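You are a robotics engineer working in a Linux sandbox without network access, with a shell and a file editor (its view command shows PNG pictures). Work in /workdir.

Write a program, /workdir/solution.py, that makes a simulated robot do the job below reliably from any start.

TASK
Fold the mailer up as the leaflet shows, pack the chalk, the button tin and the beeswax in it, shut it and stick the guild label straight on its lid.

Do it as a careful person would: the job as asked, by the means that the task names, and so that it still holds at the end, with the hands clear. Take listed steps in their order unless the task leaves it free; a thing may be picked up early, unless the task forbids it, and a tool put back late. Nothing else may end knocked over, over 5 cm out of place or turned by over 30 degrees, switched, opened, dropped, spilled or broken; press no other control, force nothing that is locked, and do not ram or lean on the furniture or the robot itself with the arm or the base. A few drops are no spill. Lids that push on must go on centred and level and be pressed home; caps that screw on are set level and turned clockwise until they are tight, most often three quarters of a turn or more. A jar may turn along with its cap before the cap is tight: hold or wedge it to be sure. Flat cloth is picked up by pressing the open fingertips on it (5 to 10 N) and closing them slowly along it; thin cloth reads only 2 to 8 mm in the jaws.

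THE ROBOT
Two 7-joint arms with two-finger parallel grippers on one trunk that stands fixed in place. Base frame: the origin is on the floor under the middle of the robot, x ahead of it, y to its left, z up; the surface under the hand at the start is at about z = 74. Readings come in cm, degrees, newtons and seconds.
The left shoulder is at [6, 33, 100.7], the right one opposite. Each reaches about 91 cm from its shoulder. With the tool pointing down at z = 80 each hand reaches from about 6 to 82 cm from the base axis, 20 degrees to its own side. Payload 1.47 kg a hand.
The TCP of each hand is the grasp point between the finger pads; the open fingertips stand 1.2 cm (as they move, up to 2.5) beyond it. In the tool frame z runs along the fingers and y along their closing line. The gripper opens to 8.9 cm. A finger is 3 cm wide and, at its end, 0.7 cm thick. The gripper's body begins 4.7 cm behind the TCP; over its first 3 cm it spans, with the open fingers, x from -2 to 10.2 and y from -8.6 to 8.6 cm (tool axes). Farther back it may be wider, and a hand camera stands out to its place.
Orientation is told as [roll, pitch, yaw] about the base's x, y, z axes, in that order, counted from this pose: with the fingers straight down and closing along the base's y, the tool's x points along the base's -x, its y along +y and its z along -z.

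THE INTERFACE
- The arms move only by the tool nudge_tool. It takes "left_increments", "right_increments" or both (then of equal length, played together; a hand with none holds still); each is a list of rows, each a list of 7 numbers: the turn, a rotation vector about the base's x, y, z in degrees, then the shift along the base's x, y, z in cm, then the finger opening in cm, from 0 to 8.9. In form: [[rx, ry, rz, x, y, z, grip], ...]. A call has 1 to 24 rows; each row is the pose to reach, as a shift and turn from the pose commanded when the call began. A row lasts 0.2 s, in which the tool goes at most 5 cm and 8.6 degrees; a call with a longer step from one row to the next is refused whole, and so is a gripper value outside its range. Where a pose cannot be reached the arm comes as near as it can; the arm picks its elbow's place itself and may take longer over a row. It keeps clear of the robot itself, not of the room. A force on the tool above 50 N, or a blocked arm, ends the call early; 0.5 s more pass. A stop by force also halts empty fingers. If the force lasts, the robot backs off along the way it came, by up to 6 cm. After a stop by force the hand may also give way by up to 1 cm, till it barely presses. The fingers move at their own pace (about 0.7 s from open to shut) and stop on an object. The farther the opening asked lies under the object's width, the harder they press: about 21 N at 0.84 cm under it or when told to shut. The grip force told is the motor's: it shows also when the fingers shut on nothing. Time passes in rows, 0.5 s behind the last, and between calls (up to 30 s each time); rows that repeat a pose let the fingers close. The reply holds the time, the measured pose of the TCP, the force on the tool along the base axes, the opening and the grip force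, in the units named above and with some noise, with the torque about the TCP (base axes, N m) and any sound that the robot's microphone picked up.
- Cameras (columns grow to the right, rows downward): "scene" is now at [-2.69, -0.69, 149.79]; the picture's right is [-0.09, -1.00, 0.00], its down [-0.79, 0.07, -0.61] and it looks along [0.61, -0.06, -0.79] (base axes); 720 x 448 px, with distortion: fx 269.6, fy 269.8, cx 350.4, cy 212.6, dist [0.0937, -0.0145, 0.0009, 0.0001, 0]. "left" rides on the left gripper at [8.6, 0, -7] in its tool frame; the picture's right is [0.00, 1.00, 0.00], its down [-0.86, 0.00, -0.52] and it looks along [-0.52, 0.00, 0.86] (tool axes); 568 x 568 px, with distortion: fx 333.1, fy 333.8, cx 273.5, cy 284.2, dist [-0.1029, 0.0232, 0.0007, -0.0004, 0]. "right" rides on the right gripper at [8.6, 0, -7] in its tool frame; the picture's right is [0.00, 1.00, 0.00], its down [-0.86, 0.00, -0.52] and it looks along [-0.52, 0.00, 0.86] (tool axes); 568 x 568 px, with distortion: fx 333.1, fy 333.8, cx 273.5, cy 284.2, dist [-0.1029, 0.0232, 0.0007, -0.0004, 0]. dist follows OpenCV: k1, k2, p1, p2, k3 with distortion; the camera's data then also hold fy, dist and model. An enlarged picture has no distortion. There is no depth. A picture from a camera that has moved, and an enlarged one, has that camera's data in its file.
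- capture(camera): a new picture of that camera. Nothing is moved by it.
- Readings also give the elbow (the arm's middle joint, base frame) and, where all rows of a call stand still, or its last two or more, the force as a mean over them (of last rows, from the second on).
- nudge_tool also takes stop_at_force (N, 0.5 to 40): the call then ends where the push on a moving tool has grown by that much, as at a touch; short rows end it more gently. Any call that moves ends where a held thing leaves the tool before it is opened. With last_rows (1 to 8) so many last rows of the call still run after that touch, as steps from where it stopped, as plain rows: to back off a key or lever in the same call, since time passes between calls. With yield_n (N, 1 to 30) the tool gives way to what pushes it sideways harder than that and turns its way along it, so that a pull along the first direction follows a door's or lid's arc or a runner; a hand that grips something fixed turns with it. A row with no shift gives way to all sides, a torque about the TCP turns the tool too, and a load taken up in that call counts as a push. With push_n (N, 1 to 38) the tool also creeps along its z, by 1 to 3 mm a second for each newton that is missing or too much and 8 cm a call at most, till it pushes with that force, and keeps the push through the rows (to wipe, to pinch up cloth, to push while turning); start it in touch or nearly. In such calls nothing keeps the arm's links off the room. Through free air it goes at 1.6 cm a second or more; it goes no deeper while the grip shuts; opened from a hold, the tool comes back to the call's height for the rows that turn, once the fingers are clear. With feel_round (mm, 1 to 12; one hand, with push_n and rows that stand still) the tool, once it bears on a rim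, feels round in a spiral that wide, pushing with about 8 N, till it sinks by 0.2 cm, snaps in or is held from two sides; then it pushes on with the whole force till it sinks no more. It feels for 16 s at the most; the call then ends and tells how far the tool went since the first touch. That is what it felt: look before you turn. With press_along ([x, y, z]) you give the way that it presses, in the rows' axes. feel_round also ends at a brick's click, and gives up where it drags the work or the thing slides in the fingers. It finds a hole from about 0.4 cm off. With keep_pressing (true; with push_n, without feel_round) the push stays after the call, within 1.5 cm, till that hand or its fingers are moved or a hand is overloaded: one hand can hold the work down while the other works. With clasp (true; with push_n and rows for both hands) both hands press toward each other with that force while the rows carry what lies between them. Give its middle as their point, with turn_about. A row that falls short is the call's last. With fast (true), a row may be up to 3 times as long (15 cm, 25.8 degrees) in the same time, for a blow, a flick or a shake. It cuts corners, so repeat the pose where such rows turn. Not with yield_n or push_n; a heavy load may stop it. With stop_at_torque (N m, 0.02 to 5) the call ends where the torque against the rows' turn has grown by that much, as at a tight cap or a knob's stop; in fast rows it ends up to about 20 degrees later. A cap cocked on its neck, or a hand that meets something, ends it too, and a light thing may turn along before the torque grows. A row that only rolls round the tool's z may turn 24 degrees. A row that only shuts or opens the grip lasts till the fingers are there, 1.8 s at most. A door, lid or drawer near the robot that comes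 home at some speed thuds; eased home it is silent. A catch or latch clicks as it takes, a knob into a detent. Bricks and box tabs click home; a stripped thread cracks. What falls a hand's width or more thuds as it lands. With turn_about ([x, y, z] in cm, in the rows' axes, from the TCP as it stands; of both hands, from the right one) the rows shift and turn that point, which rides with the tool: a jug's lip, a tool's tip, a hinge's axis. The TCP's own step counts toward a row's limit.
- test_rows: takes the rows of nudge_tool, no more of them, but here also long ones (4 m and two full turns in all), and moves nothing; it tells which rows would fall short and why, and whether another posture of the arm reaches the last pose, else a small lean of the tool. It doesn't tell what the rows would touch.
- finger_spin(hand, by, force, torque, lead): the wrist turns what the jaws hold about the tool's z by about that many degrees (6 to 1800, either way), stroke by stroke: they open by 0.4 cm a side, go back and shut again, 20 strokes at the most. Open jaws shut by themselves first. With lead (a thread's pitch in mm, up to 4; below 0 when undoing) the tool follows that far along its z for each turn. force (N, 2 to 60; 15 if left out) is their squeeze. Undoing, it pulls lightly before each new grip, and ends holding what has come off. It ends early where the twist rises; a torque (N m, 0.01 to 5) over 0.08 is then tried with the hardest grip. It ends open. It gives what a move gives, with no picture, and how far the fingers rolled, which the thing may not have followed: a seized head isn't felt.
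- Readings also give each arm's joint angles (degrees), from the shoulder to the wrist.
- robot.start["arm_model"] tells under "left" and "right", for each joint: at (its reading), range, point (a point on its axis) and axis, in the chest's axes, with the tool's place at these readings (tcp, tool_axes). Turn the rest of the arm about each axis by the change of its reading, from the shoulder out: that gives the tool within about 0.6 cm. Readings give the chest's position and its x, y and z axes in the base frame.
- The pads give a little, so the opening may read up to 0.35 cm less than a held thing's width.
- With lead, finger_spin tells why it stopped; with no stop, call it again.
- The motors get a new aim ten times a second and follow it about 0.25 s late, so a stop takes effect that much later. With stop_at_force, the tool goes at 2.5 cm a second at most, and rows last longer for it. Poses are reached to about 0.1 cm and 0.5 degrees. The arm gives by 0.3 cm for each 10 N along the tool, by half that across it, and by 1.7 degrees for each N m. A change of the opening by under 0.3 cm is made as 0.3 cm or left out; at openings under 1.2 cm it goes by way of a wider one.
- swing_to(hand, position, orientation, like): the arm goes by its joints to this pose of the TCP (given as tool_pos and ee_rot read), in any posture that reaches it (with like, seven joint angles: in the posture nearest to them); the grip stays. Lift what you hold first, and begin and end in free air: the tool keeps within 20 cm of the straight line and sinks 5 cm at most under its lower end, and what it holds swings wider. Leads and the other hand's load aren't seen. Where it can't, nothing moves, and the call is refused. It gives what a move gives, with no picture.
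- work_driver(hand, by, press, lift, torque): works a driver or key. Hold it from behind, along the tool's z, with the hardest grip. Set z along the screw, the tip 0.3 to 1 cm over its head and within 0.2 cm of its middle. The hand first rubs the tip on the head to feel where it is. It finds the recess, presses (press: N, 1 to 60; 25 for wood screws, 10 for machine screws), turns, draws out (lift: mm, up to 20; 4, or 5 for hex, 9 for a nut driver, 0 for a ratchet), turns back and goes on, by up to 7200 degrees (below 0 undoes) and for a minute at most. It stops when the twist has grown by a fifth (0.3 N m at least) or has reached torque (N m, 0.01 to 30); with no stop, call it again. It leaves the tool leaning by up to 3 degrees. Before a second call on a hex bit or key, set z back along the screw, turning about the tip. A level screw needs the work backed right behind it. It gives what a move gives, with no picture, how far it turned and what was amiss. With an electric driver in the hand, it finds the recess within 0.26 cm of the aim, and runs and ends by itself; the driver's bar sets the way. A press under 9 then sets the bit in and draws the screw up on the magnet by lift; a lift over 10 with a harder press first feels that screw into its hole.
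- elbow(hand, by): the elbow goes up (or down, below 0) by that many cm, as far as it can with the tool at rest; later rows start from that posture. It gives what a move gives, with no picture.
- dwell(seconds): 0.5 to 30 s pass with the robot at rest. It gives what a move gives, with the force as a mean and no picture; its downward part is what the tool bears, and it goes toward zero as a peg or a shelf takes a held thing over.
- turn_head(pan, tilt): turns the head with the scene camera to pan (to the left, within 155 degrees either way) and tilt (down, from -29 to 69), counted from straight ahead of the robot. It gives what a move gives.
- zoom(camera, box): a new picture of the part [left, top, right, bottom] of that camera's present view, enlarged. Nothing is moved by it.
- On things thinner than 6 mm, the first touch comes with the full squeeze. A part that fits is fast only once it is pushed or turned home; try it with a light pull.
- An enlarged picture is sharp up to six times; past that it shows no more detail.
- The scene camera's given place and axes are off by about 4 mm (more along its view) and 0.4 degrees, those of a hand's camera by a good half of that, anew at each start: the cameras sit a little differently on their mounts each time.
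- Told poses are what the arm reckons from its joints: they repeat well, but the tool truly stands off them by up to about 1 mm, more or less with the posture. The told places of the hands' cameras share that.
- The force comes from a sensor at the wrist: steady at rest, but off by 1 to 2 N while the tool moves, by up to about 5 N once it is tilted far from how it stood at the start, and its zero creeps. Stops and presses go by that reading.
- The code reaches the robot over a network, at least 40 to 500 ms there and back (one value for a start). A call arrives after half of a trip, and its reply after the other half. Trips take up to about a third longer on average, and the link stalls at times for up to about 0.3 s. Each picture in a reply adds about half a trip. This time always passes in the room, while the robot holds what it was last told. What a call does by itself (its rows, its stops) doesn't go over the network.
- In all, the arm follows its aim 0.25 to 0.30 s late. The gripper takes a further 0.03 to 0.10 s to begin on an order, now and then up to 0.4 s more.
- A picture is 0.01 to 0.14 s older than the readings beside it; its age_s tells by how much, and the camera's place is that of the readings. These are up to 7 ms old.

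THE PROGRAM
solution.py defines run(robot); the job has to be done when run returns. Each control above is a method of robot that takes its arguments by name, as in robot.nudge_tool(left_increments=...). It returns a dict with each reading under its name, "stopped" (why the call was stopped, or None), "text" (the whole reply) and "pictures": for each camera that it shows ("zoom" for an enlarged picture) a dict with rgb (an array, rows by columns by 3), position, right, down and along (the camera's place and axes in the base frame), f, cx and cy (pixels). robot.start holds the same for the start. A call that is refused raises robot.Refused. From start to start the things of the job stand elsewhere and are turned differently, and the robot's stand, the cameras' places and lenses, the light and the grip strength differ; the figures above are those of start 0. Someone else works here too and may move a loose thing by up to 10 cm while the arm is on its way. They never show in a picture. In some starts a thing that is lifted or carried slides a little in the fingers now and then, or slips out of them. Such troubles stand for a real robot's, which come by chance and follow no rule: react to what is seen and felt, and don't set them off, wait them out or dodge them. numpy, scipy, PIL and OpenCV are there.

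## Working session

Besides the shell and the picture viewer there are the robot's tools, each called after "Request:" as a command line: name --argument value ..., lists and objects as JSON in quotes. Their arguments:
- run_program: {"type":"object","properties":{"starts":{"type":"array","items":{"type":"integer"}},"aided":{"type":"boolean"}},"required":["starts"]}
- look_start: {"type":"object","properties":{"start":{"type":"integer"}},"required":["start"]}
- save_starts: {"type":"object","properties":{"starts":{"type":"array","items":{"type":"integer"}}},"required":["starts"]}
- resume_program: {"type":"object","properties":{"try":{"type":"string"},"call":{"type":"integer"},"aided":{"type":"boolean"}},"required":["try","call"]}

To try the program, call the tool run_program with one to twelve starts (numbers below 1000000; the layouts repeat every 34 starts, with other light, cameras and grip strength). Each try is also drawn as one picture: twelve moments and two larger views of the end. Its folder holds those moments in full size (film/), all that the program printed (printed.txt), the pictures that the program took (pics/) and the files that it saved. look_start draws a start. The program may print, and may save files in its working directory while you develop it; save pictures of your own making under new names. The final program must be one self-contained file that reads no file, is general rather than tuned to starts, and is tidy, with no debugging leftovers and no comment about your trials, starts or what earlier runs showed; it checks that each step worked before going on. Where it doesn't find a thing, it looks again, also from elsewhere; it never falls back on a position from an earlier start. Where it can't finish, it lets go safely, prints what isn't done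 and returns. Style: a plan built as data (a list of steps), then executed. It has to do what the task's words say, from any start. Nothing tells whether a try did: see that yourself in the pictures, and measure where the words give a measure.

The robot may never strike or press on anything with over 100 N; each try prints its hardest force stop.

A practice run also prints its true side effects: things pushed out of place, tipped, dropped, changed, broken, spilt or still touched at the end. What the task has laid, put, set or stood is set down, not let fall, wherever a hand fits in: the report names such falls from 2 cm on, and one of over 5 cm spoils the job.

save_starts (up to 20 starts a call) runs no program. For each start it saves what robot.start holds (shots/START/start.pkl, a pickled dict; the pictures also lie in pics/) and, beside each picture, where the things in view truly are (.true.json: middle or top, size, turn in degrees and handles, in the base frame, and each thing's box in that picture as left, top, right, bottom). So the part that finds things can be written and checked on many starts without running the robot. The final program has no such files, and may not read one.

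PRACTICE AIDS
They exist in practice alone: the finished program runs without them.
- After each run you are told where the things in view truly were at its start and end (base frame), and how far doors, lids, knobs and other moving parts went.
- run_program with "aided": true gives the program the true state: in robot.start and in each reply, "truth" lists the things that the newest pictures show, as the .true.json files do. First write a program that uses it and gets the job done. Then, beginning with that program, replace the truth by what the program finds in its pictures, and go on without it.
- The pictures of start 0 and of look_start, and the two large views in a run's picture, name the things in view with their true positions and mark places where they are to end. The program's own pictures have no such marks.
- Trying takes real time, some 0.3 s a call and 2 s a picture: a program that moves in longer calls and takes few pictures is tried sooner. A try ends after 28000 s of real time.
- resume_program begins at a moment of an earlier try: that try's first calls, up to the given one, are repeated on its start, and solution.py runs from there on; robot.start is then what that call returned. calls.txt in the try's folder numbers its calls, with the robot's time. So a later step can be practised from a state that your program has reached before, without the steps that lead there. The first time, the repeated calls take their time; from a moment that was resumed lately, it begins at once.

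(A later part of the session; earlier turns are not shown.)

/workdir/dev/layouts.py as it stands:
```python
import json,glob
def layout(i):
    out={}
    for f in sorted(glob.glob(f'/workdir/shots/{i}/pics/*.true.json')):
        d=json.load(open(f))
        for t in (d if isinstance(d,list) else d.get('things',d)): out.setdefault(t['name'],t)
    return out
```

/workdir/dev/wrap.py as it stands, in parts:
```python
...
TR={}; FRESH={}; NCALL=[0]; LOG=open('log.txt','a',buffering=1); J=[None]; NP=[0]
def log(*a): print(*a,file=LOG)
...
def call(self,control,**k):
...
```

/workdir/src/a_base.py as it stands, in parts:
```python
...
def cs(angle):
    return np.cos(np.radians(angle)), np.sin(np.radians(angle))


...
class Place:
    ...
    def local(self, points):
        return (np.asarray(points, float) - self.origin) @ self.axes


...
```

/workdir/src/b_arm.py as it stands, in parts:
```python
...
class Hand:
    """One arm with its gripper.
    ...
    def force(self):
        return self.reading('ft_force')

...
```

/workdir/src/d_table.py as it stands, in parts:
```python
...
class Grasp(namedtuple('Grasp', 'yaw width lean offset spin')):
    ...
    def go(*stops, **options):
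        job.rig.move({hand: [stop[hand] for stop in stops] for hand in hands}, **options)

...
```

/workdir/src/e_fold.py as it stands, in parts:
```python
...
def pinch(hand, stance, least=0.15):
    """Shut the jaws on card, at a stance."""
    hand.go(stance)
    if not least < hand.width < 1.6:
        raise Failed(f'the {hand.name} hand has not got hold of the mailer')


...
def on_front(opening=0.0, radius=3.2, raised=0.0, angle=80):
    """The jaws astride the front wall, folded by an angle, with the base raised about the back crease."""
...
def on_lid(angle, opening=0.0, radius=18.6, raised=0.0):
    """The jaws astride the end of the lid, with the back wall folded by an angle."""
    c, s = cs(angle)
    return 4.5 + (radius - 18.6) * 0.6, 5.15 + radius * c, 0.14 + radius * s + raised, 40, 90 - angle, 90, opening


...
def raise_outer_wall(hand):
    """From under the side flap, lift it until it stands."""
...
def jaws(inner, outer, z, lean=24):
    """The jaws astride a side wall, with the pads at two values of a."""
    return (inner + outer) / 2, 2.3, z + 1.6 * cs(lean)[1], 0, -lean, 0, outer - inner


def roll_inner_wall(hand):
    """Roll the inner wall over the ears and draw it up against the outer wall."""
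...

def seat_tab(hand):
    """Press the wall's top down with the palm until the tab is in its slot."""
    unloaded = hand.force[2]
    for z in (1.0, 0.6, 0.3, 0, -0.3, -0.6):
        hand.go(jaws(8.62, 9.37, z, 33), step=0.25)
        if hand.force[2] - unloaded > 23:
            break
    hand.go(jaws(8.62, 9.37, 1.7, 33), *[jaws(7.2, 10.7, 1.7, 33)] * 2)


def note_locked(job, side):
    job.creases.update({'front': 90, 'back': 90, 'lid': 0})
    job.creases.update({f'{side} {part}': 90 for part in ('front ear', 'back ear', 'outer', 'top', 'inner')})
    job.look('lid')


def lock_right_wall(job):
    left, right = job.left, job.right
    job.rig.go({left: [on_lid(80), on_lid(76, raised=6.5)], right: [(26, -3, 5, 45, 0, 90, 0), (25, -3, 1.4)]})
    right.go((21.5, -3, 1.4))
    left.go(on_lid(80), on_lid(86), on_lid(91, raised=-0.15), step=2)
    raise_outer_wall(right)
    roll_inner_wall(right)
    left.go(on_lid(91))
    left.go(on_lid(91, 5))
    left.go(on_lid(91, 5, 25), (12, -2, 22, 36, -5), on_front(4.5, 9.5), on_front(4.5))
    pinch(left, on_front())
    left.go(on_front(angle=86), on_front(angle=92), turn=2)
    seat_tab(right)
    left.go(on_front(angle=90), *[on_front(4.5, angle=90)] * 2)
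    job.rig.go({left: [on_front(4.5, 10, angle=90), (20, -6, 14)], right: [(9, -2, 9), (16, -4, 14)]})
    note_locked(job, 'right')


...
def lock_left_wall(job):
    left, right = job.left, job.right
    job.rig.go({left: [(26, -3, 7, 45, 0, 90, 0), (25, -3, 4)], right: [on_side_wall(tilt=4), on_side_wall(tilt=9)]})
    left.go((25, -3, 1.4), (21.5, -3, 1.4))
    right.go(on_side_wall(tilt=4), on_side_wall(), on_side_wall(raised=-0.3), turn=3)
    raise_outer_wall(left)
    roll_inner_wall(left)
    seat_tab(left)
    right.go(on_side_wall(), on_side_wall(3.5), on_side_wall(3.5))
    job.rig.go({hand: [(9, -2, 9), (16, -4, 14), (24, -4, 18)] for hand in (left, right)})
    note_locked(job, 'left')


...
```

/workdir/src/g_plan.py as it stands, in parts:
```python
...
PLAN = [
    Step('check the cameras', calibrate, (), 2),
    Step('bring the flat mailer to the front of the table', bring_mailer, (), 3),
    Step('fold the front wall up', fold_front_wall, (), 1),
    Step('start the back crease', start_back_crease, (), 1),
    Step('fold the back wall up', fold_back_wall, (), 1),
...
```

```bash
cd /workdir; tail -22 runs/041_start36/printed.txt | cut -c1-220; cat dev/geo.py | sed -n 1,58p | grep -n -i -A12 "box\b\|BOX\|parts" | head -50; python3 -c "
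import sys; sys.path.insert(0,'dev'); import v, cv2
p=v.pic('runs/068_start2/p164_look.pkl'); cv2.imwrite('/tmp/s.png',p.rgb[...,::-1])"
```

```text
inner level [7.3, 2.27, 6.15] F [ 0.1 -0.5  1.6] lbe=90 lfe=90 liw=10 llw=1 low=90 lwt=90 rfe=90 riw=88 row=90 rwt=92 [46.1, 1.7, 74.1] -90.0 0
down [7.88, 2.25, 1.35] F [-1.  -0.   1.6] lbe=90 lfe=90 liw=58 low=90 lwt=99 rfe=90 riw=88 rlw=1 row=90 rwt=92 [46.1, 1.7, 74.1] -90.0 0
chain 90.0 98.8 57.9 tab a=6.18 z=0.40 3.24 0.4
snug [9.13, 2.26, 1.45] F [-0.9 -0.4  3. ] lbe=90 lfe=90 liw=109 llw=1 low=90 lwt=71 rfe=90 riw=88 row=90 rwt=92 [46.1, 1.8, 74.1] -90.0 0
chain 89.9 71.2 108.9 tab a=8.70 z=0.21 0.92 6.8
   >>  heard: click
z 1.0 [9.19, 2.37, 1.76] F [-0.6  2.9  5.3] lbe=90 lfe=90 liw=94 llw=1 low=90 lwt=86 rfe=90 riw=88 row=90 rwt=92 [46.1, 1.8, 74.2] -89.0 1
chain 89.6 85.9 94.5 tab a=8.69 z=0.04
z 0.6 [9.18, 2.39, 1.7] F [ 1.4  0.  13.9] lbe=90 lfe=90 liw=93 llw=1 low=90 lwt=87 rfe=90 riw=88 row=90 rwt=92 [46.1, 1.8, 74.2] -89.0 1
chain 89.6 87.1 93.4 tab a=8.70 z=0.03
z 0.3 [9.11, 2.44, 1.66] F [ 2.4 -1.1 19.1] lbe=90 lfe=90 liw=89 llw=1 low=90 lwt=91 rfe=90 riw=88 row=90 rwt=92 [46.1, 1.8, 74.2] -90.0 0
chain 89.6 91.2 89.3 tab a=8.70 z=-0.02
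z 0 [9.09, 2.47, 1.65] F [ 3.8 -2.6 24. ] lbe=90 lfe=90 liw=87 llw=1 low=90 lwt=93 rfe=90 riw=88 row=90 rwt=92 [46.1, 1.8, 74.1] -90.0 0
chain 89.7 93.3 87.1 tab a=8.69 z=-0.05
z -0.3 [9.07, 2.49, 1.66] F [ 5.7 -4.4 31. ] lbe=90 lfe=90 liw=86 llw=1 low=90 lwt=95 rfe=90 riw=88 row=90 rwt=92 [46.1, 1.8, 74.1] -90.0 0
chain 89.8 94.6 85.9 tab a=8.71 z=-0.06
open [9.01, 2.28, 2.44] F [-0.2  0.1  0.1] lbe=89 lfe=89 liw=86 llw=1 low=90 lwt=94 rfe=90 riw=88 row=90 rwt=92 [46.0, 1.8, 74.1] -90.0 0
chain 89.6 93.7 85.6 tab a=8.57 z=-0.05
box [46.   1.7] -89.5 lfe=89 liw=86 llw=1 low=90 lwt=94 rfe=89 riw=88 rlw=1 row=90 rwt=91
3:def hand_boxes(g):
4-    "(name, centre, half, R) in the tool frame"
5-    t=tip_len(g); I=np.eye(3); out=[]
6-    for s in (-1,1):
7-        out+=[('pad',A(0,s*(g/2+.325),t-2),A(1.6,.325,2),I),('back',A(0,s*(g/2+.96),t-3),A(.8,.31,2.15),I)]
8-        a=A(0,s*(g/2+1.3),t-4.7); b=A(0,s*2.0,-7.7)
9-        def link(a,b,w,hx): 
10-            z=unit(b-a); return ('link',(a+b)/2,A(hx,w,np.linalg.norm(b-a)/2+w*.6),np.column_stack([[1,0,0],np.cross(z,[1,0,0]),z]))
11-        c=A(0,s*(g/2+4.3),t-6.3)
12-        out+=[link(a,b,.55,1.6),link(a,c,.7,.9),link(c,A(0,s*3.5,-9.2),.7,.9)]
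13-    out+=[('palm',A(0,0,-7.2),A(2.6,4.6,2.5),I),('body',A(0,0,-12),A(3.6,3.9,3),I),('cam',A(9.6,0,-8.7),A(2.1,2.1,1.4),ry(-31)),
14:          ('stalk',A(6.3,0,-11.5),A(3.6,1.5,.6),ry(-25)),('bbox',A(-4.7,0,-11.5),A(1.3,2,2.5),I),('wrist',A(0,0,-22),A(3.9,3.9,7),I)]
15-    return out
16-CUBE=np.array([[x,y,z] for x in np.linspace(-1,1,5) for y in np.linspace(-1,1,5) for z in np.linspace(-1,1,5) if max(abs(x),abs(y),abs(z))==1])
17:def world(p,R,g): return [(n,p+R@c,h,R@Q) for n,c,h,Q in hand_boxes(g)]
18-def cloud(bs): return np.vstack([(CUBE*h)@Q.T+c for n,c,h,Q in bs]),np.repeat([b[0] for b in bs],len(CUBE))
19-def dist(bs,X,names=None,skip=()):
20-    best=(99,'','')
21-    for n,c,h,Q in bs:
22-        if n in skip: continue
23-        d=np.abs((X-c)@Q)-h; d=np.linalg.norm(np.maximum(d,0),axis=1)+np.minimum(d.max(1),0); i=d.argmin()
24-        if d[i]<best[0]: best=(round(float(d[i]),1),n,str(names[i]) if names is not None else '')
25-    return best
26-def poly_pts(P,d=.35):
27-    P=np.array(P,float); lo,hi=P.min(0),P.max(0); G=np.array([[x,y] for x in np.arange(lo[0],hi[0],.7) for y in np.arange(lo[1],hi[1],.7)])
28-    G=G[[cv2.pointPolygonTest(P.astype(np.float32),tuple(map(float,q)),False)>=0 for q in G]]
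29-    E=[a+(b-a)*t for a,b in zip(P,np.roll(P,-1,0)) for t in np.arange(0,1,d/max(np.linalg.norm(b-a),d))]Traceback (most recent call last):
  File "<string>", line 3, in <module>
    p=v.pic('runs/068_start2/p164_look.pkl'); cv2.imwrite('/tmp/s.png',p.rgb[...,::-1])
  File "/workdir/dev/v.py", line 10, in pic
    d=pickle.load(open(glob.glob(f)[0],"rb")); p=NS["Picture"](dict(rgb=d["rgb"] if d["rgb"].ndim==3 else cv2.imdecode(d["rgb"],1),position=d["eye"],right=d["axes"][0],down=d["axes"][1],along=d["axes"][2],f=d["focus"][0],fy=d["focus"][1],cx=d["centre"][0],cy=d["centre"][1],dist=d["distortion"])); p.extra=d.get("extra"); return p
                                                 ~~^^^^^^^^^^^
KeyError: 'Picture'
```

View /tmp/s.png

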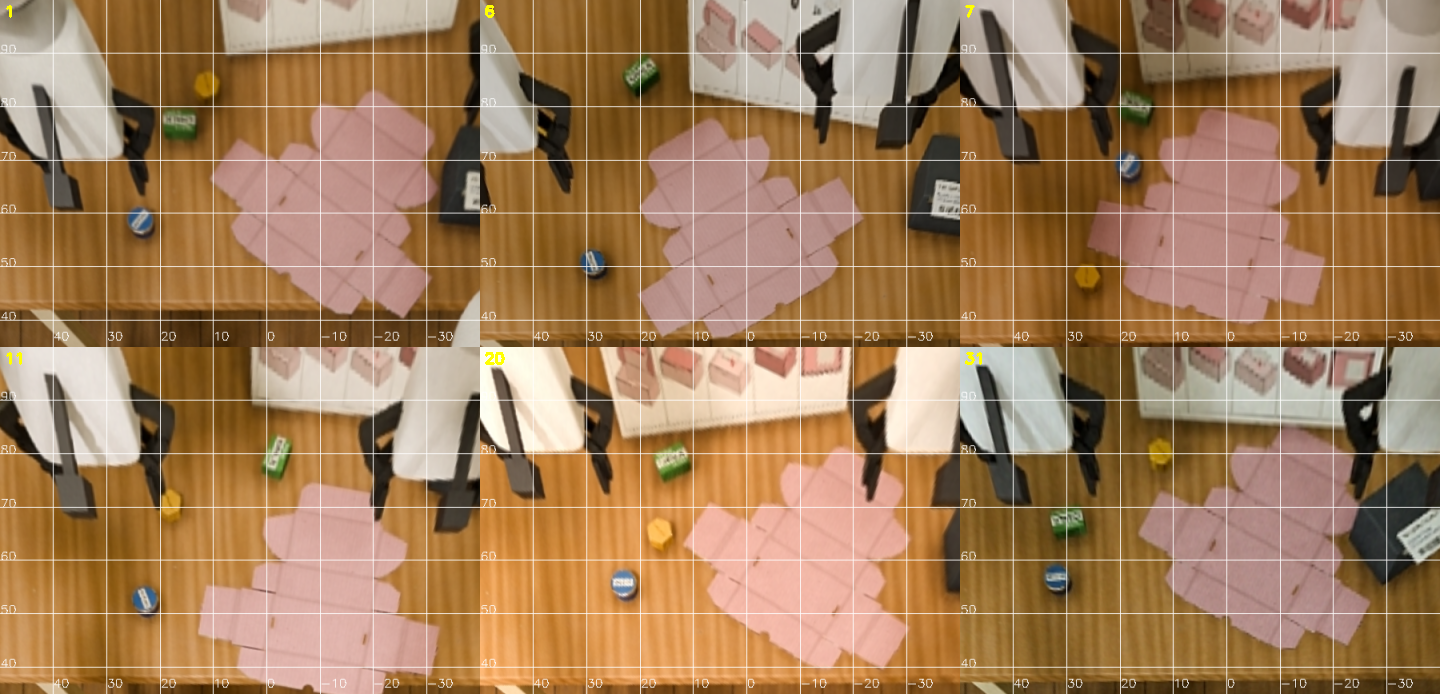

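```bash
cd /workdir; cat dev/v.py; cat > dev/x1.py <<'E'
def chain(s='right'):
    t=lambda n:TR['mailer '+n]['now']
    o,w,i=t(s+' outer wall'),t(s+' wall top'),t(s+' inner wall'); a,z=9.32,.14
    for L,th in ((6.12,o),(.67,o+w),(6.25,o+w+i)): a+=L*cs(th)[0]; z+=L*cs(th)[1]
    m=TR.get('mailer'); B=J[0].box
    log(f"      chain {o:.1f} {w:.1f} {i:.1f} tab a={a:.2f} z={z:.2f} fw={t('front wall'):.1f} bw={t('back wall'):.1f} ears {t(s+' front ear'):.1f} {t(s+' back ear'):.1f} box",B.local(m['centre']).round(2),round(m['yaw']-B.yaw,1),'clicks',J[0].rig.clicks)
def see(job): job.rig.call('capture',camera='scene'); chain()
def tryseat(job,hand,inner=8.62,lean=33):
    c=job.rig.clicks
    for z in (1.0,.6,.3,0,-.3):
        hand.go(jaws(inner,9.37,z,lean),step=.25); chain()
        if hand.force[2]>23: break
    if job.rig.clicks>c: return True
    hand.go(jaws(inner,9.37,1.2,lean),step=.25); chain()
def lock_right_wall(job):
    left, right = job.left, job.right
    job.rig.go({left: [on_lid(80), on_lid(76, raised=6.5)], right: [(26, -3, 5, 45, 0, 90, 0), (25, -3, 1.4)]})
    right.go((21.5, -3, 1.4))
    left.go(on_lid(80), on_lid(86), on_lid(91, raised=-0.15), step=2)
    raise_outer_wall(right)
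    roll_inner_wall(right); see(job)
    left.go(on_lid(91))
    left.go(on_lid(91, 5))
    left.go(on_lid(91, 5, 25), (12, -2, 22, 36, -5), on_front(4.5, 9.5), on_front(4.5))
    pinch(left, on_front()); see(job)
    left.go(on_front(angle=86), on_front(angle=92), turn=2); see(job)
    right.go(jaws(8.62,9.37,1.4,33),step=.25); see(job)
    left.go(on_front(angle=89), turn=2); see(job)
    if tryseat(job,right): return
    left.go(on_front(1.5,angle=89)); see(job)
    if tryseat(job,right): return
    if tryseat(job,right,8.9): return
    tryseat(job,right,8.45)
PLAN[6]=PLAN[6]._replace(action=lock_right_wall)
E
dev/mk 'RESUME="/workdir/runs/067_start2/state6.pkl"' 'STOP=7' dev/x1.py
```

```text
import sys,pickle,glob,os,json; sys.path[:0]=['/workdir/dev','/workdir']
import numpy as np, cv2
from layouts import layout
NS={}
def src(*parts):
    for p in parts:
        for f in sorted(glob.glob(f'/workdir/src/{p}*.py')): exec(compile(open(f).read(),f,'exec'),NS)
    return NS
def pic(f):
    d=pickle.load(open(glob.glob(f)[0],"rb")); p=NS["Picture"](dict(rgb=d["rgb"] if d["rgb"].ndim==3 else cv2.imdecode(d["rgb"],1),position=d["eye"],right=d["axes"][0],down=d["axes"][1],along=d["axes"][2],f=d["focus"][0],fy=d["focus"][1],cx=d["centre"][0],cy=d["centre"][1],dist=d["distortion"])); p.extra=d.get("extra"); return p
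def tile(ims,cols,w,out='/tmp/s.png',names=None):
    ims=[cv2.resize(np.ascontiguousarray(im if im.ndim==3 else np.dstack([im]*3)).astype(np.uint8),(w,int(w*im.shape[0]/im.shape[1])),interpolation=cv2.INTER_AREA) for im in ims]; rows=[]
    for i,n in enumerate(names or []): cv2.putText(ims[i],str(n),(4,16),0,.5,(255,255,0),2)
    for i in range(0,len(ims),cols):
        r=ims[i:i+cols]; h=max(x.shape[0] for x in r); r=np.hstack([np.pad(x,((0,h-x.shape[0]),(0,0),(0,0))) for x in r]); rows.append(np.pad(r,((0,0),(0,cols*w-r.shape[1]),(0,0))))
    cv2.imwrite(out,np.vstack(rows)[:,:,::-1])
built
```

Request:
resume_program --try "runs/067_start2" --call 142 --aided true

```text
start 2: the program ran to its end; ended at 386 s after 41 calls; force stops 0; side effects: swap box right side is still touched; swap box right roll is still touched; swap box right inner is still touched; picture: runs/069_start2/film.png
truly, at the start (base frame, cm): mailer middle [52.9, 1.6, 74.1], turned -90.0 degrees; chalk middle [74.9, 25.7, 74.8], turned -118.0 degrees; mailer inside top [53.3, 1.6, 74.3], turned -90.0 degrees; button tin middle [59.6, 41.2, 74.8], turned 105.0 degrees; beeswax middle [65.1, 22.5, 74.8], turned -157.0 degrees; guild label middle [55.4, -39.6, 81.6], turned -74.0 degrees; mailer right inner wall middle [52.7, -17.5, 74.1], turned to -0.0 degrees (shut 90.0, open 0.0); mailer right wall top middle [52.7, -14.2, 74.1], turned to -0.0 degrees (shut 90.0, open 0.0); mailer right outer wall middle [52.8, -10.8, 74.1], turned to -0.0 degrees (shut 90.0, open 0.0); mailer right back ear middle [60.8, -9.7, 74.1], turned to 0.0 degrees (shut 90.0, open 0.0); label feeder middle [60.5, -38.1, 77.7], turned -74.0 degrees; mailer right front ear middle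 [44.7, -9.6, 74.1], turned to -0.0 degrees (shut 90.0, open 0.0); mailer left inner wall middle [53.0, 20.7, 74.1], turned to -0.0 degrees (shut 90.0, open 0.0); mailer right lid wing middle [69.0, -9.0, 74.1], turned to 0.0 degrees (shut 90.0, open 0.0); mailer left wall top middle [53.0, 17.4, 74.1], turned to -0.0 degrees (shut 90.0, open 0.0); mailer left outer wall middle [53.0, 14.0, 74.1], turned to -0.0 degrees (shut 90.0, open 0.0)
truly, at the end (base frame, cm): mailer middle [44.0, 1.4, 74.2], turned -87.0 degrees; chalk middle [72.3, 29.8, 74.8], turned -138.0 degrees; mailer inside top [44.4, 1.4, 74.4], turned -87.0 degrees; beeswax middle [63.4, 30.3, 74.8], turned -77.0 degrees; guild label middle [55.4, -39.6, 81.6], turned -74.0 degrees; mailer right inner wall middle [44.4, -7.3, 77.3], turned to 89.5 degrees (shut 90.0, open 0.0); mailer right outer wall middle [44.4, -8.0, 77.2], turned to 90.0 degrees (shut 90.0, open 0.0); mailer right back ear middle [47.4, -7.5, 77.1], turned to 89.5 degrees (shut 90.0, open 0.0); mailer right wall top middle [44.4, -7.6, 80.2], turned to 90.9 degrees (shut 90.0, open 0.0); mailer right front ear middle [41.5, -7.8, 77.1], turned to 89.5 degrees (shut 90.0, open 0.0); mailer front wall middle [38.8, 1.1, 77.2], turned to 88.4 degrees (shut 90.0, open 0.0); mailer left front ear middle [37.9, 12.3, 77.2], turned to -9.9 degrees (shut 90.0, open 0.0); mailer right lid wing middle [49.9, -8.9, 85.2], turned to 0.0 degrees (shut 90.0, open 0.0); mailer back wall middle [49.2, 1.6, 77.3], turned to 88.4 degrees (shut 90.0, open 0.0); mailer left outer wall middle [43.4, 13.8, 74.3], turned to 0.3 degrees (shut 90.0, open 0.0); mailer left back ear middle [48.9, 12.8, 77.2], turned to -5.5 degrees (shut 90.0, open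 0.0)
truly, parts that move: mailer right inner wall turns from 90 (shut) to 0 (open) degrees: -0 at the start, -0 to 120.3 on the way, 89.5 at the end; mailer right wall top turns from 90 (shut) to 0 (open) degrees: -0 at the start, -0 to 90.9 on the way, 90.9 at the end; mailer right outer wall turns from 90 (shut) to 0 (open) degrees: -0 at the start, -0 to 90.4 on the way, 90 at the end; mailer right back ear turns from 90 (shut) to 0 (open) degrees: 0 at the start, 0 to 90 on the way, 89.5 at the end; mailer right front ear turns from 90 (shut) to 0 (open) degrees: -0 at the start, -0 to 93.7 on the way, 89.5 at the end; mailer left inner wall turns from 90 (shut) to 0 (open) degrees: -0 at the start, -0 to -0 on the way, -0 at the end; mailer right lid wing turns from 90 (shut) to 0 (open) degrees: 0 at the start, 0 to 0 on the way, 0 at the end; mailer left wall top turns from 90 (shut) to 0 (open) degrees: -0 at the start, -0 to -0 on the way, 0 at the end
done; call 183
```

```bash
cd /workdir; cut -c1-170 runs/069_start2/log.txt | tail -n +9 | sed 's/ bw=[0-9]* .*rwt=[0-9]*//'
```

```text
150 t337 nu roll_inner_wall:11  r(9.06,2.25,1.48) F(1,-0,-2) w0.95
      chain 90.4 60.1 119.4 tab a=8.68 z=0.34 fw=77.5 bw=89.2 ears 89.9 89.8 box [0.1  0.05 0.2 ] 0.4 clicks 0
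152 t339 nu lock_right_wall:7  l(4.51,4.85,18.79) F(0,1,3) w0.28
153 t341 nu lock_right_wall:8  l(4.39,4.80,18.43) F(-0,0,-0) w5.04
154 t344 nu lock_right_wall:9  l(4.04,-5.76,3.18) F(0,0,0) w4.59
155 t346 nu lock_right_wall:10  l(4.04,-5.75,3.31) F(-0,0,2) w0.28
      chain 90.4 59.7 119.8 tab a=8.69 z=0.34 fw=78.9 bw=89.2 ears 89.9 89.9 box [0.   0.05 0.2 ] 0.4 clicks 0
157 t349 nu lock_right_wall:11  l(4.00,-5.24,3.49) F(2,-7,9) w0.84
      chain 90.4 60.6 119.0 tab a=8.69 z=0.33 fw=80.5 bw=89.2 ears 89.9 89.9 box [0.11 0.45 0.3 ] -1.6 clicks 0
159 t351 nu lock_right_wall:12  r(9.02,2.31,2.14) F(-0,3,0) w0.92
      chain 90.3 63.0 116.7 tab a=8.69 z=0.31 fw=91.5 bw=88.6 ears 89.8 89.8 box [0.01 0.25 0.6 ] -0.6 clicks 0
161 t353 nu lock_right_wall:13  l(4.02,-5.22,3.20) F(-1,-1,-1) w0.31
      chain 90.3 63.0 116.7 tab a=8.69 z=0.31 fw=91.4 bw=88.6 ears 89.8 89.8 box [-0.1   0.15  0.7 ] -0.6 clicks 0
163 t356 nu tryseat:3  r(8.90,2.26,2.18) F(1,0,8) w0.92
      chain 90.3 63.3 116.4 tab a=8.69 z=0.31 fw=91.4 bw=88.6 ears 89.8 89.8 box [-0.1   0.15  0.6 ] -0.6 clicks 0
164 t357 nu tryseat:3  r(8.86,2.33,2.12) F(1,0,14) w0.92
      chain 90.3 65.1 114.8 tab a=8.70 z=0.29 fw=91.4 bw=88.6 ears 89.8 89.8 box [-0.1   0.15  0.6 ] 0.4 clicks 0
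165 t358 nu tryseat:3  r(8.84,2.35,2.06) F(2,-2,20) w0.92
      chain 90.2 66.8 113.1 tab a=8.69 z=0.27 fw=91.4 bw=88.6 ears 89.7 89.7 box [-0.2   0.16  0.5 ] 0.4 clicks 0
166 t360 nu tryseat:3  r(8.80,2.39,2.02) F(4,-2,25) w0.95
      chain 90.1 68.5 111.5 tab a=8.70 z=0.25 fw=91.4 bw=88.6 ears 89.6 89.6 box [-0.2   0.06  0.5 ] 0.4 clicks 0
167 t362 nu tryseat:6  r(8.97,2.30,2.17) F(-0,1,3) w0.95
      chain 90.0 69.2 110.8 tab a=8.69 z=0.25 fw=91.4 bw=88.6 ears 89.5 89.5 box [-0.1   0.15  0.6 ] -0.6 clicks 0
168 t364 nu lock_right_wall:15  l(3.99,-5.24,3.38) F(0,0,-0) w1.48
      chain 90.0 68.8 111.2 tab a=8.70 z=0.25 fw=91.4 bw=88.5 ears 89.5 89.5 box [-0.1   0.05  0.6 ] 0.4 clicks 0
170 t366 nu tryseat:3  r(8.93,2.27,2.31) F(0,-1,7) w0.92
      chain 90.0 68.8 111.2 tab a=8.70 z=0.25 fw=91.4 bw=88.5 ears 89.5 89.5 box [-0.1   0.05  0.6 ] 0.4 clicks 0
171 t367 nu tryseat:3  r(8.92,2.32,2.19) F(2,-3,16) w0.92
      chain 90.0 68.8 111.2 tab a=8.70 z=0.25 fw=91.4 bw=88.5 ears 89.5 89.5 box [-0.1   0.05  0.6 ] 0.4 clicks 0
172 t368 nu tryseat:3  r(8.86,2.35,2.15) F(2,-3,21) w0.92
      chain 90.0 69.0 111.0 tab a=8.69 z=0.25 fw=91.4 bw=88.5 ears 89.5 89.5 box [-0.1   0.05  0.5 ] 0.4 clicks 0
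173 t370 nu tryseat:3  r(8.82,2.39,2.04) F(4,-4,26) w0.95
      chain 90.0 69.5 110.5 tab a=8.69 z=0.24 fw=91.4 bw=88.5 ears 89.5 89.5 box [-0.2   0.06  0.5 ] 0.4 clicks 0
174 t372 nu tryseat:6  r(9.00,2.28,2.34) F(-0,0,3) w0.92
      chain 90.0 69.5 110.5 tab a=8.69 z=0.24 fw=91.4 bw=88.5 ears 89.5 89.5 box [0.   0.15 0.6 ] 0.4 clicks 0
175 t374 nu tryseat:3  r(9.02,2.33,2.13) F(-1,-0,9) w0.92
      chain 90.0 69.1 111.0 tab a=8.70 z=0.25 fw=91.4 bw=88.5 ears 89.5 89.5 box [0.   0.15 0.5 ] 0.4 clicks 0
176 t375 nu tryseat:3  r(8.99,2.39,2.04) F(1,-1,19) w0.92
      chain 90.0 69.0 111.0 tab a=8.69 z=0.25 fw=91.4 bw=88.5 ears 89.5 89.5 box [0.   0.15 0.4 ] 0.4 clicks 0
177 t376 nu tryseat:3  r(8.93,2.41,1.92) F(2,-3,24) w0.95
      chain 90.0 69.1 111.0 tab a=8.70 z=0.25 fw=91.4 bw=88.5 ears 89.5 89.5 box [-0.1   0.05  0.4 ] 0.4 clicks 0
178 t378 nu tryseat:6  r(9.02,2.35,2.12) F(-1,1,6) w0.92
      chain 90.0 69.3 110.7 tab a=8.69 z=0.25 fw=91.4 bw=88.5 ears 89.5 89.5 box [0.   0.15 0.5 ] -0.6 clicks 0
179 t380 nu tryseat:3  r(8.92,2.47,2.10) F(1,2,7) w0.92
      chain 89.9 70.8 109.3 tab a=8.70 z=0.23 fw=86.2 bw=84.8 ears 89.5 89.5 box [-0.1   0.05  0.3 ] 0.4 clicks 0
180 t382 nu tryseat:3  r(8.87,2.52,1.93) F(1,2,14) w0.95
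      chain 89.7 78.6 101.7 tab a=8.70 z=0.15 fw=86.2 bw=84.8 ears 89.4 89.4 box [-0.1  -0.05  0.3 ] 0.4 clicks 0
181 t383 nu tryseat:3  r(8.83,2.55,1.84) F(2,1,17) w0.95 >> heard: click
      chain 89.6 82.5 97.9 tab a=8.70 z=0.10 fw=88.3 bw=88.2 ears 89.5 89.5 box [-0.2  -0.04  0.2 ] 0.4 clicks 1
182 t385 nu tryseat:3  r(8.79,2.58,1.74) F(2,-0,23) w0.95
      chain 89.6 87.1 93.4 tab a=8.70 z=0.05 fw=88.3 bw=88.3 ears 89.4 89.4 box [-0.2  -0.14  0.2 ] 1.4 clicks 1
183 t386 nu tryseat:3  r(8.78,2.60,1.72) F(4,-3,29) w0.95
      chain 89.9 90.9 89.6 tab a=8.70 z=0.00 fw=88.4 bw=88.3 ears 89.5 89.5 box [-0.2  -0.14  0.2 ] 1.4 clicks 1
```

```bash
cd /workdir; python3 - <<'E'
p='src/e_fold.py'; s=open(p).read()
old=s[s.index("def seat_tab"):s.index("def note_locked")]
new='''def seat_tab(job, hand):
    """Press the wall's top down with the palm until the tab clicks into its slot.

    The jaws ease first, so that the ears are free to settle under the wall's top.
    """
    clicks = job.rig.clicks
    for inner in (8.55, 8.45, 8.62, 8.5):
        hand.go(jaws(8.15, 9.45, 1, 28), jaws(inner, 9.37, 1, 30), jaws(inner, 9.37, 1.2, 33), step=0.25)
        for z in (1.0, 0.6, 0.3, 0, -0.3, -0.6):
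            hand.go(jaws(inner, 9.37, z, 33), step=0.25)
            if hand.force[2] > 23:
                break
        hand.go(jaws(inner, 9.37, 1.2, 33), step=0.4)
        if job.rig.clicks > clicks:
            break
    hand.go(*[jaws(7.2, 10.7, 1.7, 33)] * 2)


'''
s=s.replace(old,new)
s=s.replace("left.go(on_front(angle=86), on_front(angle=92), turn=2)","left.go(on_front(angle=88.5), turn=2)")
s=s.replace("left.go(on_front(angle=90), *[on_front(4.5, angle=90)] * 2)","left.go(*[on_front(4.5, angle=88.5)] * 2)")
s=s.replace("seat_tab(right)","seat_tab(job, right)").replace("seat_tab(left)","seat_tab(job, left)")
open(p,'w').write(s)
E
cat > dev/chain.py <<'E'
def chain(s='right'):
    t=lambda n:TR['mailer '+n]['now']
    o,w,i=t(s+' outer wall'),t(s+' wall top'),t(s+' inner wall'); a,z=9.32,.14
    for L,th in ((6.12,o),(.67,o+w),(6.25,o+w+i)): a+=L*cs(th)[0]; z+=L*cs(th)[1]
    m=TR.get('mailer'); B=J[0].box
    log(f"      chain {o:.1f} {w:.1f} {i:.1f} tab a={a:.2f} z={z:.2f} fw={t('front wall'):.1f} bw={t('back wall'):.1f} box",B.local(m['centre']).round(2),round(m['yaw']-B.yaw,1))
_go=Hand.go
def go(self,*a,**k):
    r=_go(self,*a,**k)
    if sys._getframe(1).f_code.co_name=='seat_tab': chain(self.name)
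    return r
Hand.go=go
E
dev/mk 'RESUME="/workdir/runs/067_start2/state6.pkl"' dev/chain.py
```

```text
built
```

Request:
resume_program --try "runs/067_start2" --call 142 --aided true

```text
start 2: the program ran to its end; ended at 630 s after 147 calls; force stops 0; side effects: none; picture: runs/070_start2/film.png
truly, at the start (base frame, cm): mailer middle [52.9, 1.6, 74.1], turned -90.0 degrees; chalk middle [74.9, 25.7, 74.8], turned -118.0 degrees; mailer inside top [53.3, 1.6, 74.3], turned -90.0 degrees; button tin middle [59.6, 41.2, 74.8], turned 105.0 degrees; beeswax middle [65.1, 22.5, 74.8], turned -157.0 degrees; guild label middle [55.4, -39.6, 81.6], turned -74.0 degrees; mailer right inner wall middle [52.7, -17.5, 74.1], turned to -0.0 degrees (shut 90.0, open 0.0); mailer right wall top middle [52.7, -14.2, 74.1], turned to -0.0 degrees (shut 90.0, open 0.0); mailer right outer wall middle [52.8, -10.8, 74.1], turned to -0.0 degrees (shut 90.0, open 0.0); mailer right back ear middle [60.8, -9.7, 74.1], turned to 0.0 degrees (shut 90.0, open 0.0); label feeder middle [60.5, -38.1, 77.7], turned -74.0 degrees; mailer right front ear middle [44.7, -9.6, 74.1], turned to -0.0 degrees (shut 90.0, open 0.0); mailer left inner wall middle [53.0, 20.7, 74.1], turned to -0.0 degrees (shut 90.0, open 0.0); mailer right lid wing middle [69.0, -9.0, 74.1], turned to 0.0 degrees (shut 90.0, open 0.0); mailer left wall top middle [53.0, 17.4, 74.1], turned to -0.0 degrees (shut 90.0, open 0.0); mailer left outer wall middle [53.0, 14.0, 74.1], turned to -0.0 degrees (shut 90.0, open 0.0)
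truly, at the end (base frame, cm): mailer middle [44.6, 1.0, 74.1], turned -88.0 degrees; chalk middle [44.5, 0.9, 75.1], turned -178.0 degrees; mailer inside top [45.0, 1.0, 74.3], turned -88.0 degrees; button tin middle [46.0, 5.3, 75.1], turned 47.0 degrees; beeswax middle [46.6, -3.9, 75.1], turned -115.0 degrees; guild label middle [55.4, -39.6, 81.6], turned -74.0 degrees; mailer left lid wing middle [47.3, 9.3, 85.3], turned to 89.4 degrees (shut 90.0, open 0.0); mailer left wall top middle [44.3, 10.0, 80.2], turned to 93.0 degrees (shut 90.0, open 0.0); mailer tuck flap middle [47.7, 1.1, 91.7], turned to 57.8 degrees (shut 90.0, open 0.0); mailer left front ear middle [41.4, 9.9, 77.1], turned to 89.4 degrees (shut 90.0, open 0.0); mailer left outer wall middle [44.2, 10.4, 77.2], turned to 89.6 degrees (shut 90.0, open 0.0); mailer left inner wall middle [44.3, 9.6, 77.2], turned to 86.4 degrees (shut 90.0, open 0.0); mailer left back ear middle [47.1, 10.1, 77.1], turned to 89.4 degrees (shut 90.0, open 0.0); mailer lid middle [49.8, 1.2, 85.2], turned to -1.2 degrees (shut 90.0, open 0.0); mailer front wall middle [39.4, 0.8, 77.2], turned to 90.0 degrees (shut 90.0, open 0.0); mailer back wall middle [49.7, 1.2, 77.2], turned to 90.0 degrees (shut 90.0, open 0.0)
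truly, parts that move: mailer right inner wall turns from 90 (shut) to 0 (open) degrees: -0 at the start, -0 to 120.4 on the way, 96.7 at the end; mailer right wall top turns from 90 (shut) to 0 (open) degrees: -0 at the start, -0 to 87.6 on the way, 82.5 at the end; mailer right outer wall turns from 90 (shut) to 0 (open) degrees: -0 at the start, -0 to 90.4 on the way, 89.6 at the end; mailer right back ear turns from 90 (shut) to 0 (open) degrees: 0 at the start, 0 to 90 on the way, 89.4 at the end; mailer right front ear turns from 90 (shut) to 0 (open) degrees: -0 at the start, -0 to 93.7 on the way, 89.5 at the end; mailer left inner wall turns from 90 (shut) to 0 (open) degrees: -0 at the start, -0 to 109.1 on the way, 86.4 at the end; mailer right lid wing turns from 90 (shut) to 0 (open) degrees: 0 at the start, 0 to 0 on the way, 0 at the end; mailer left wall top turns from 90 (shut) to 0 (open) degrees: -0 at the start, -0 to 99.2 on the way, 93 at the end
Trouble on trying to fold the right wing: the mailer has not taken the shape it should have
FAILED at 14 fold the right wing call 289
```

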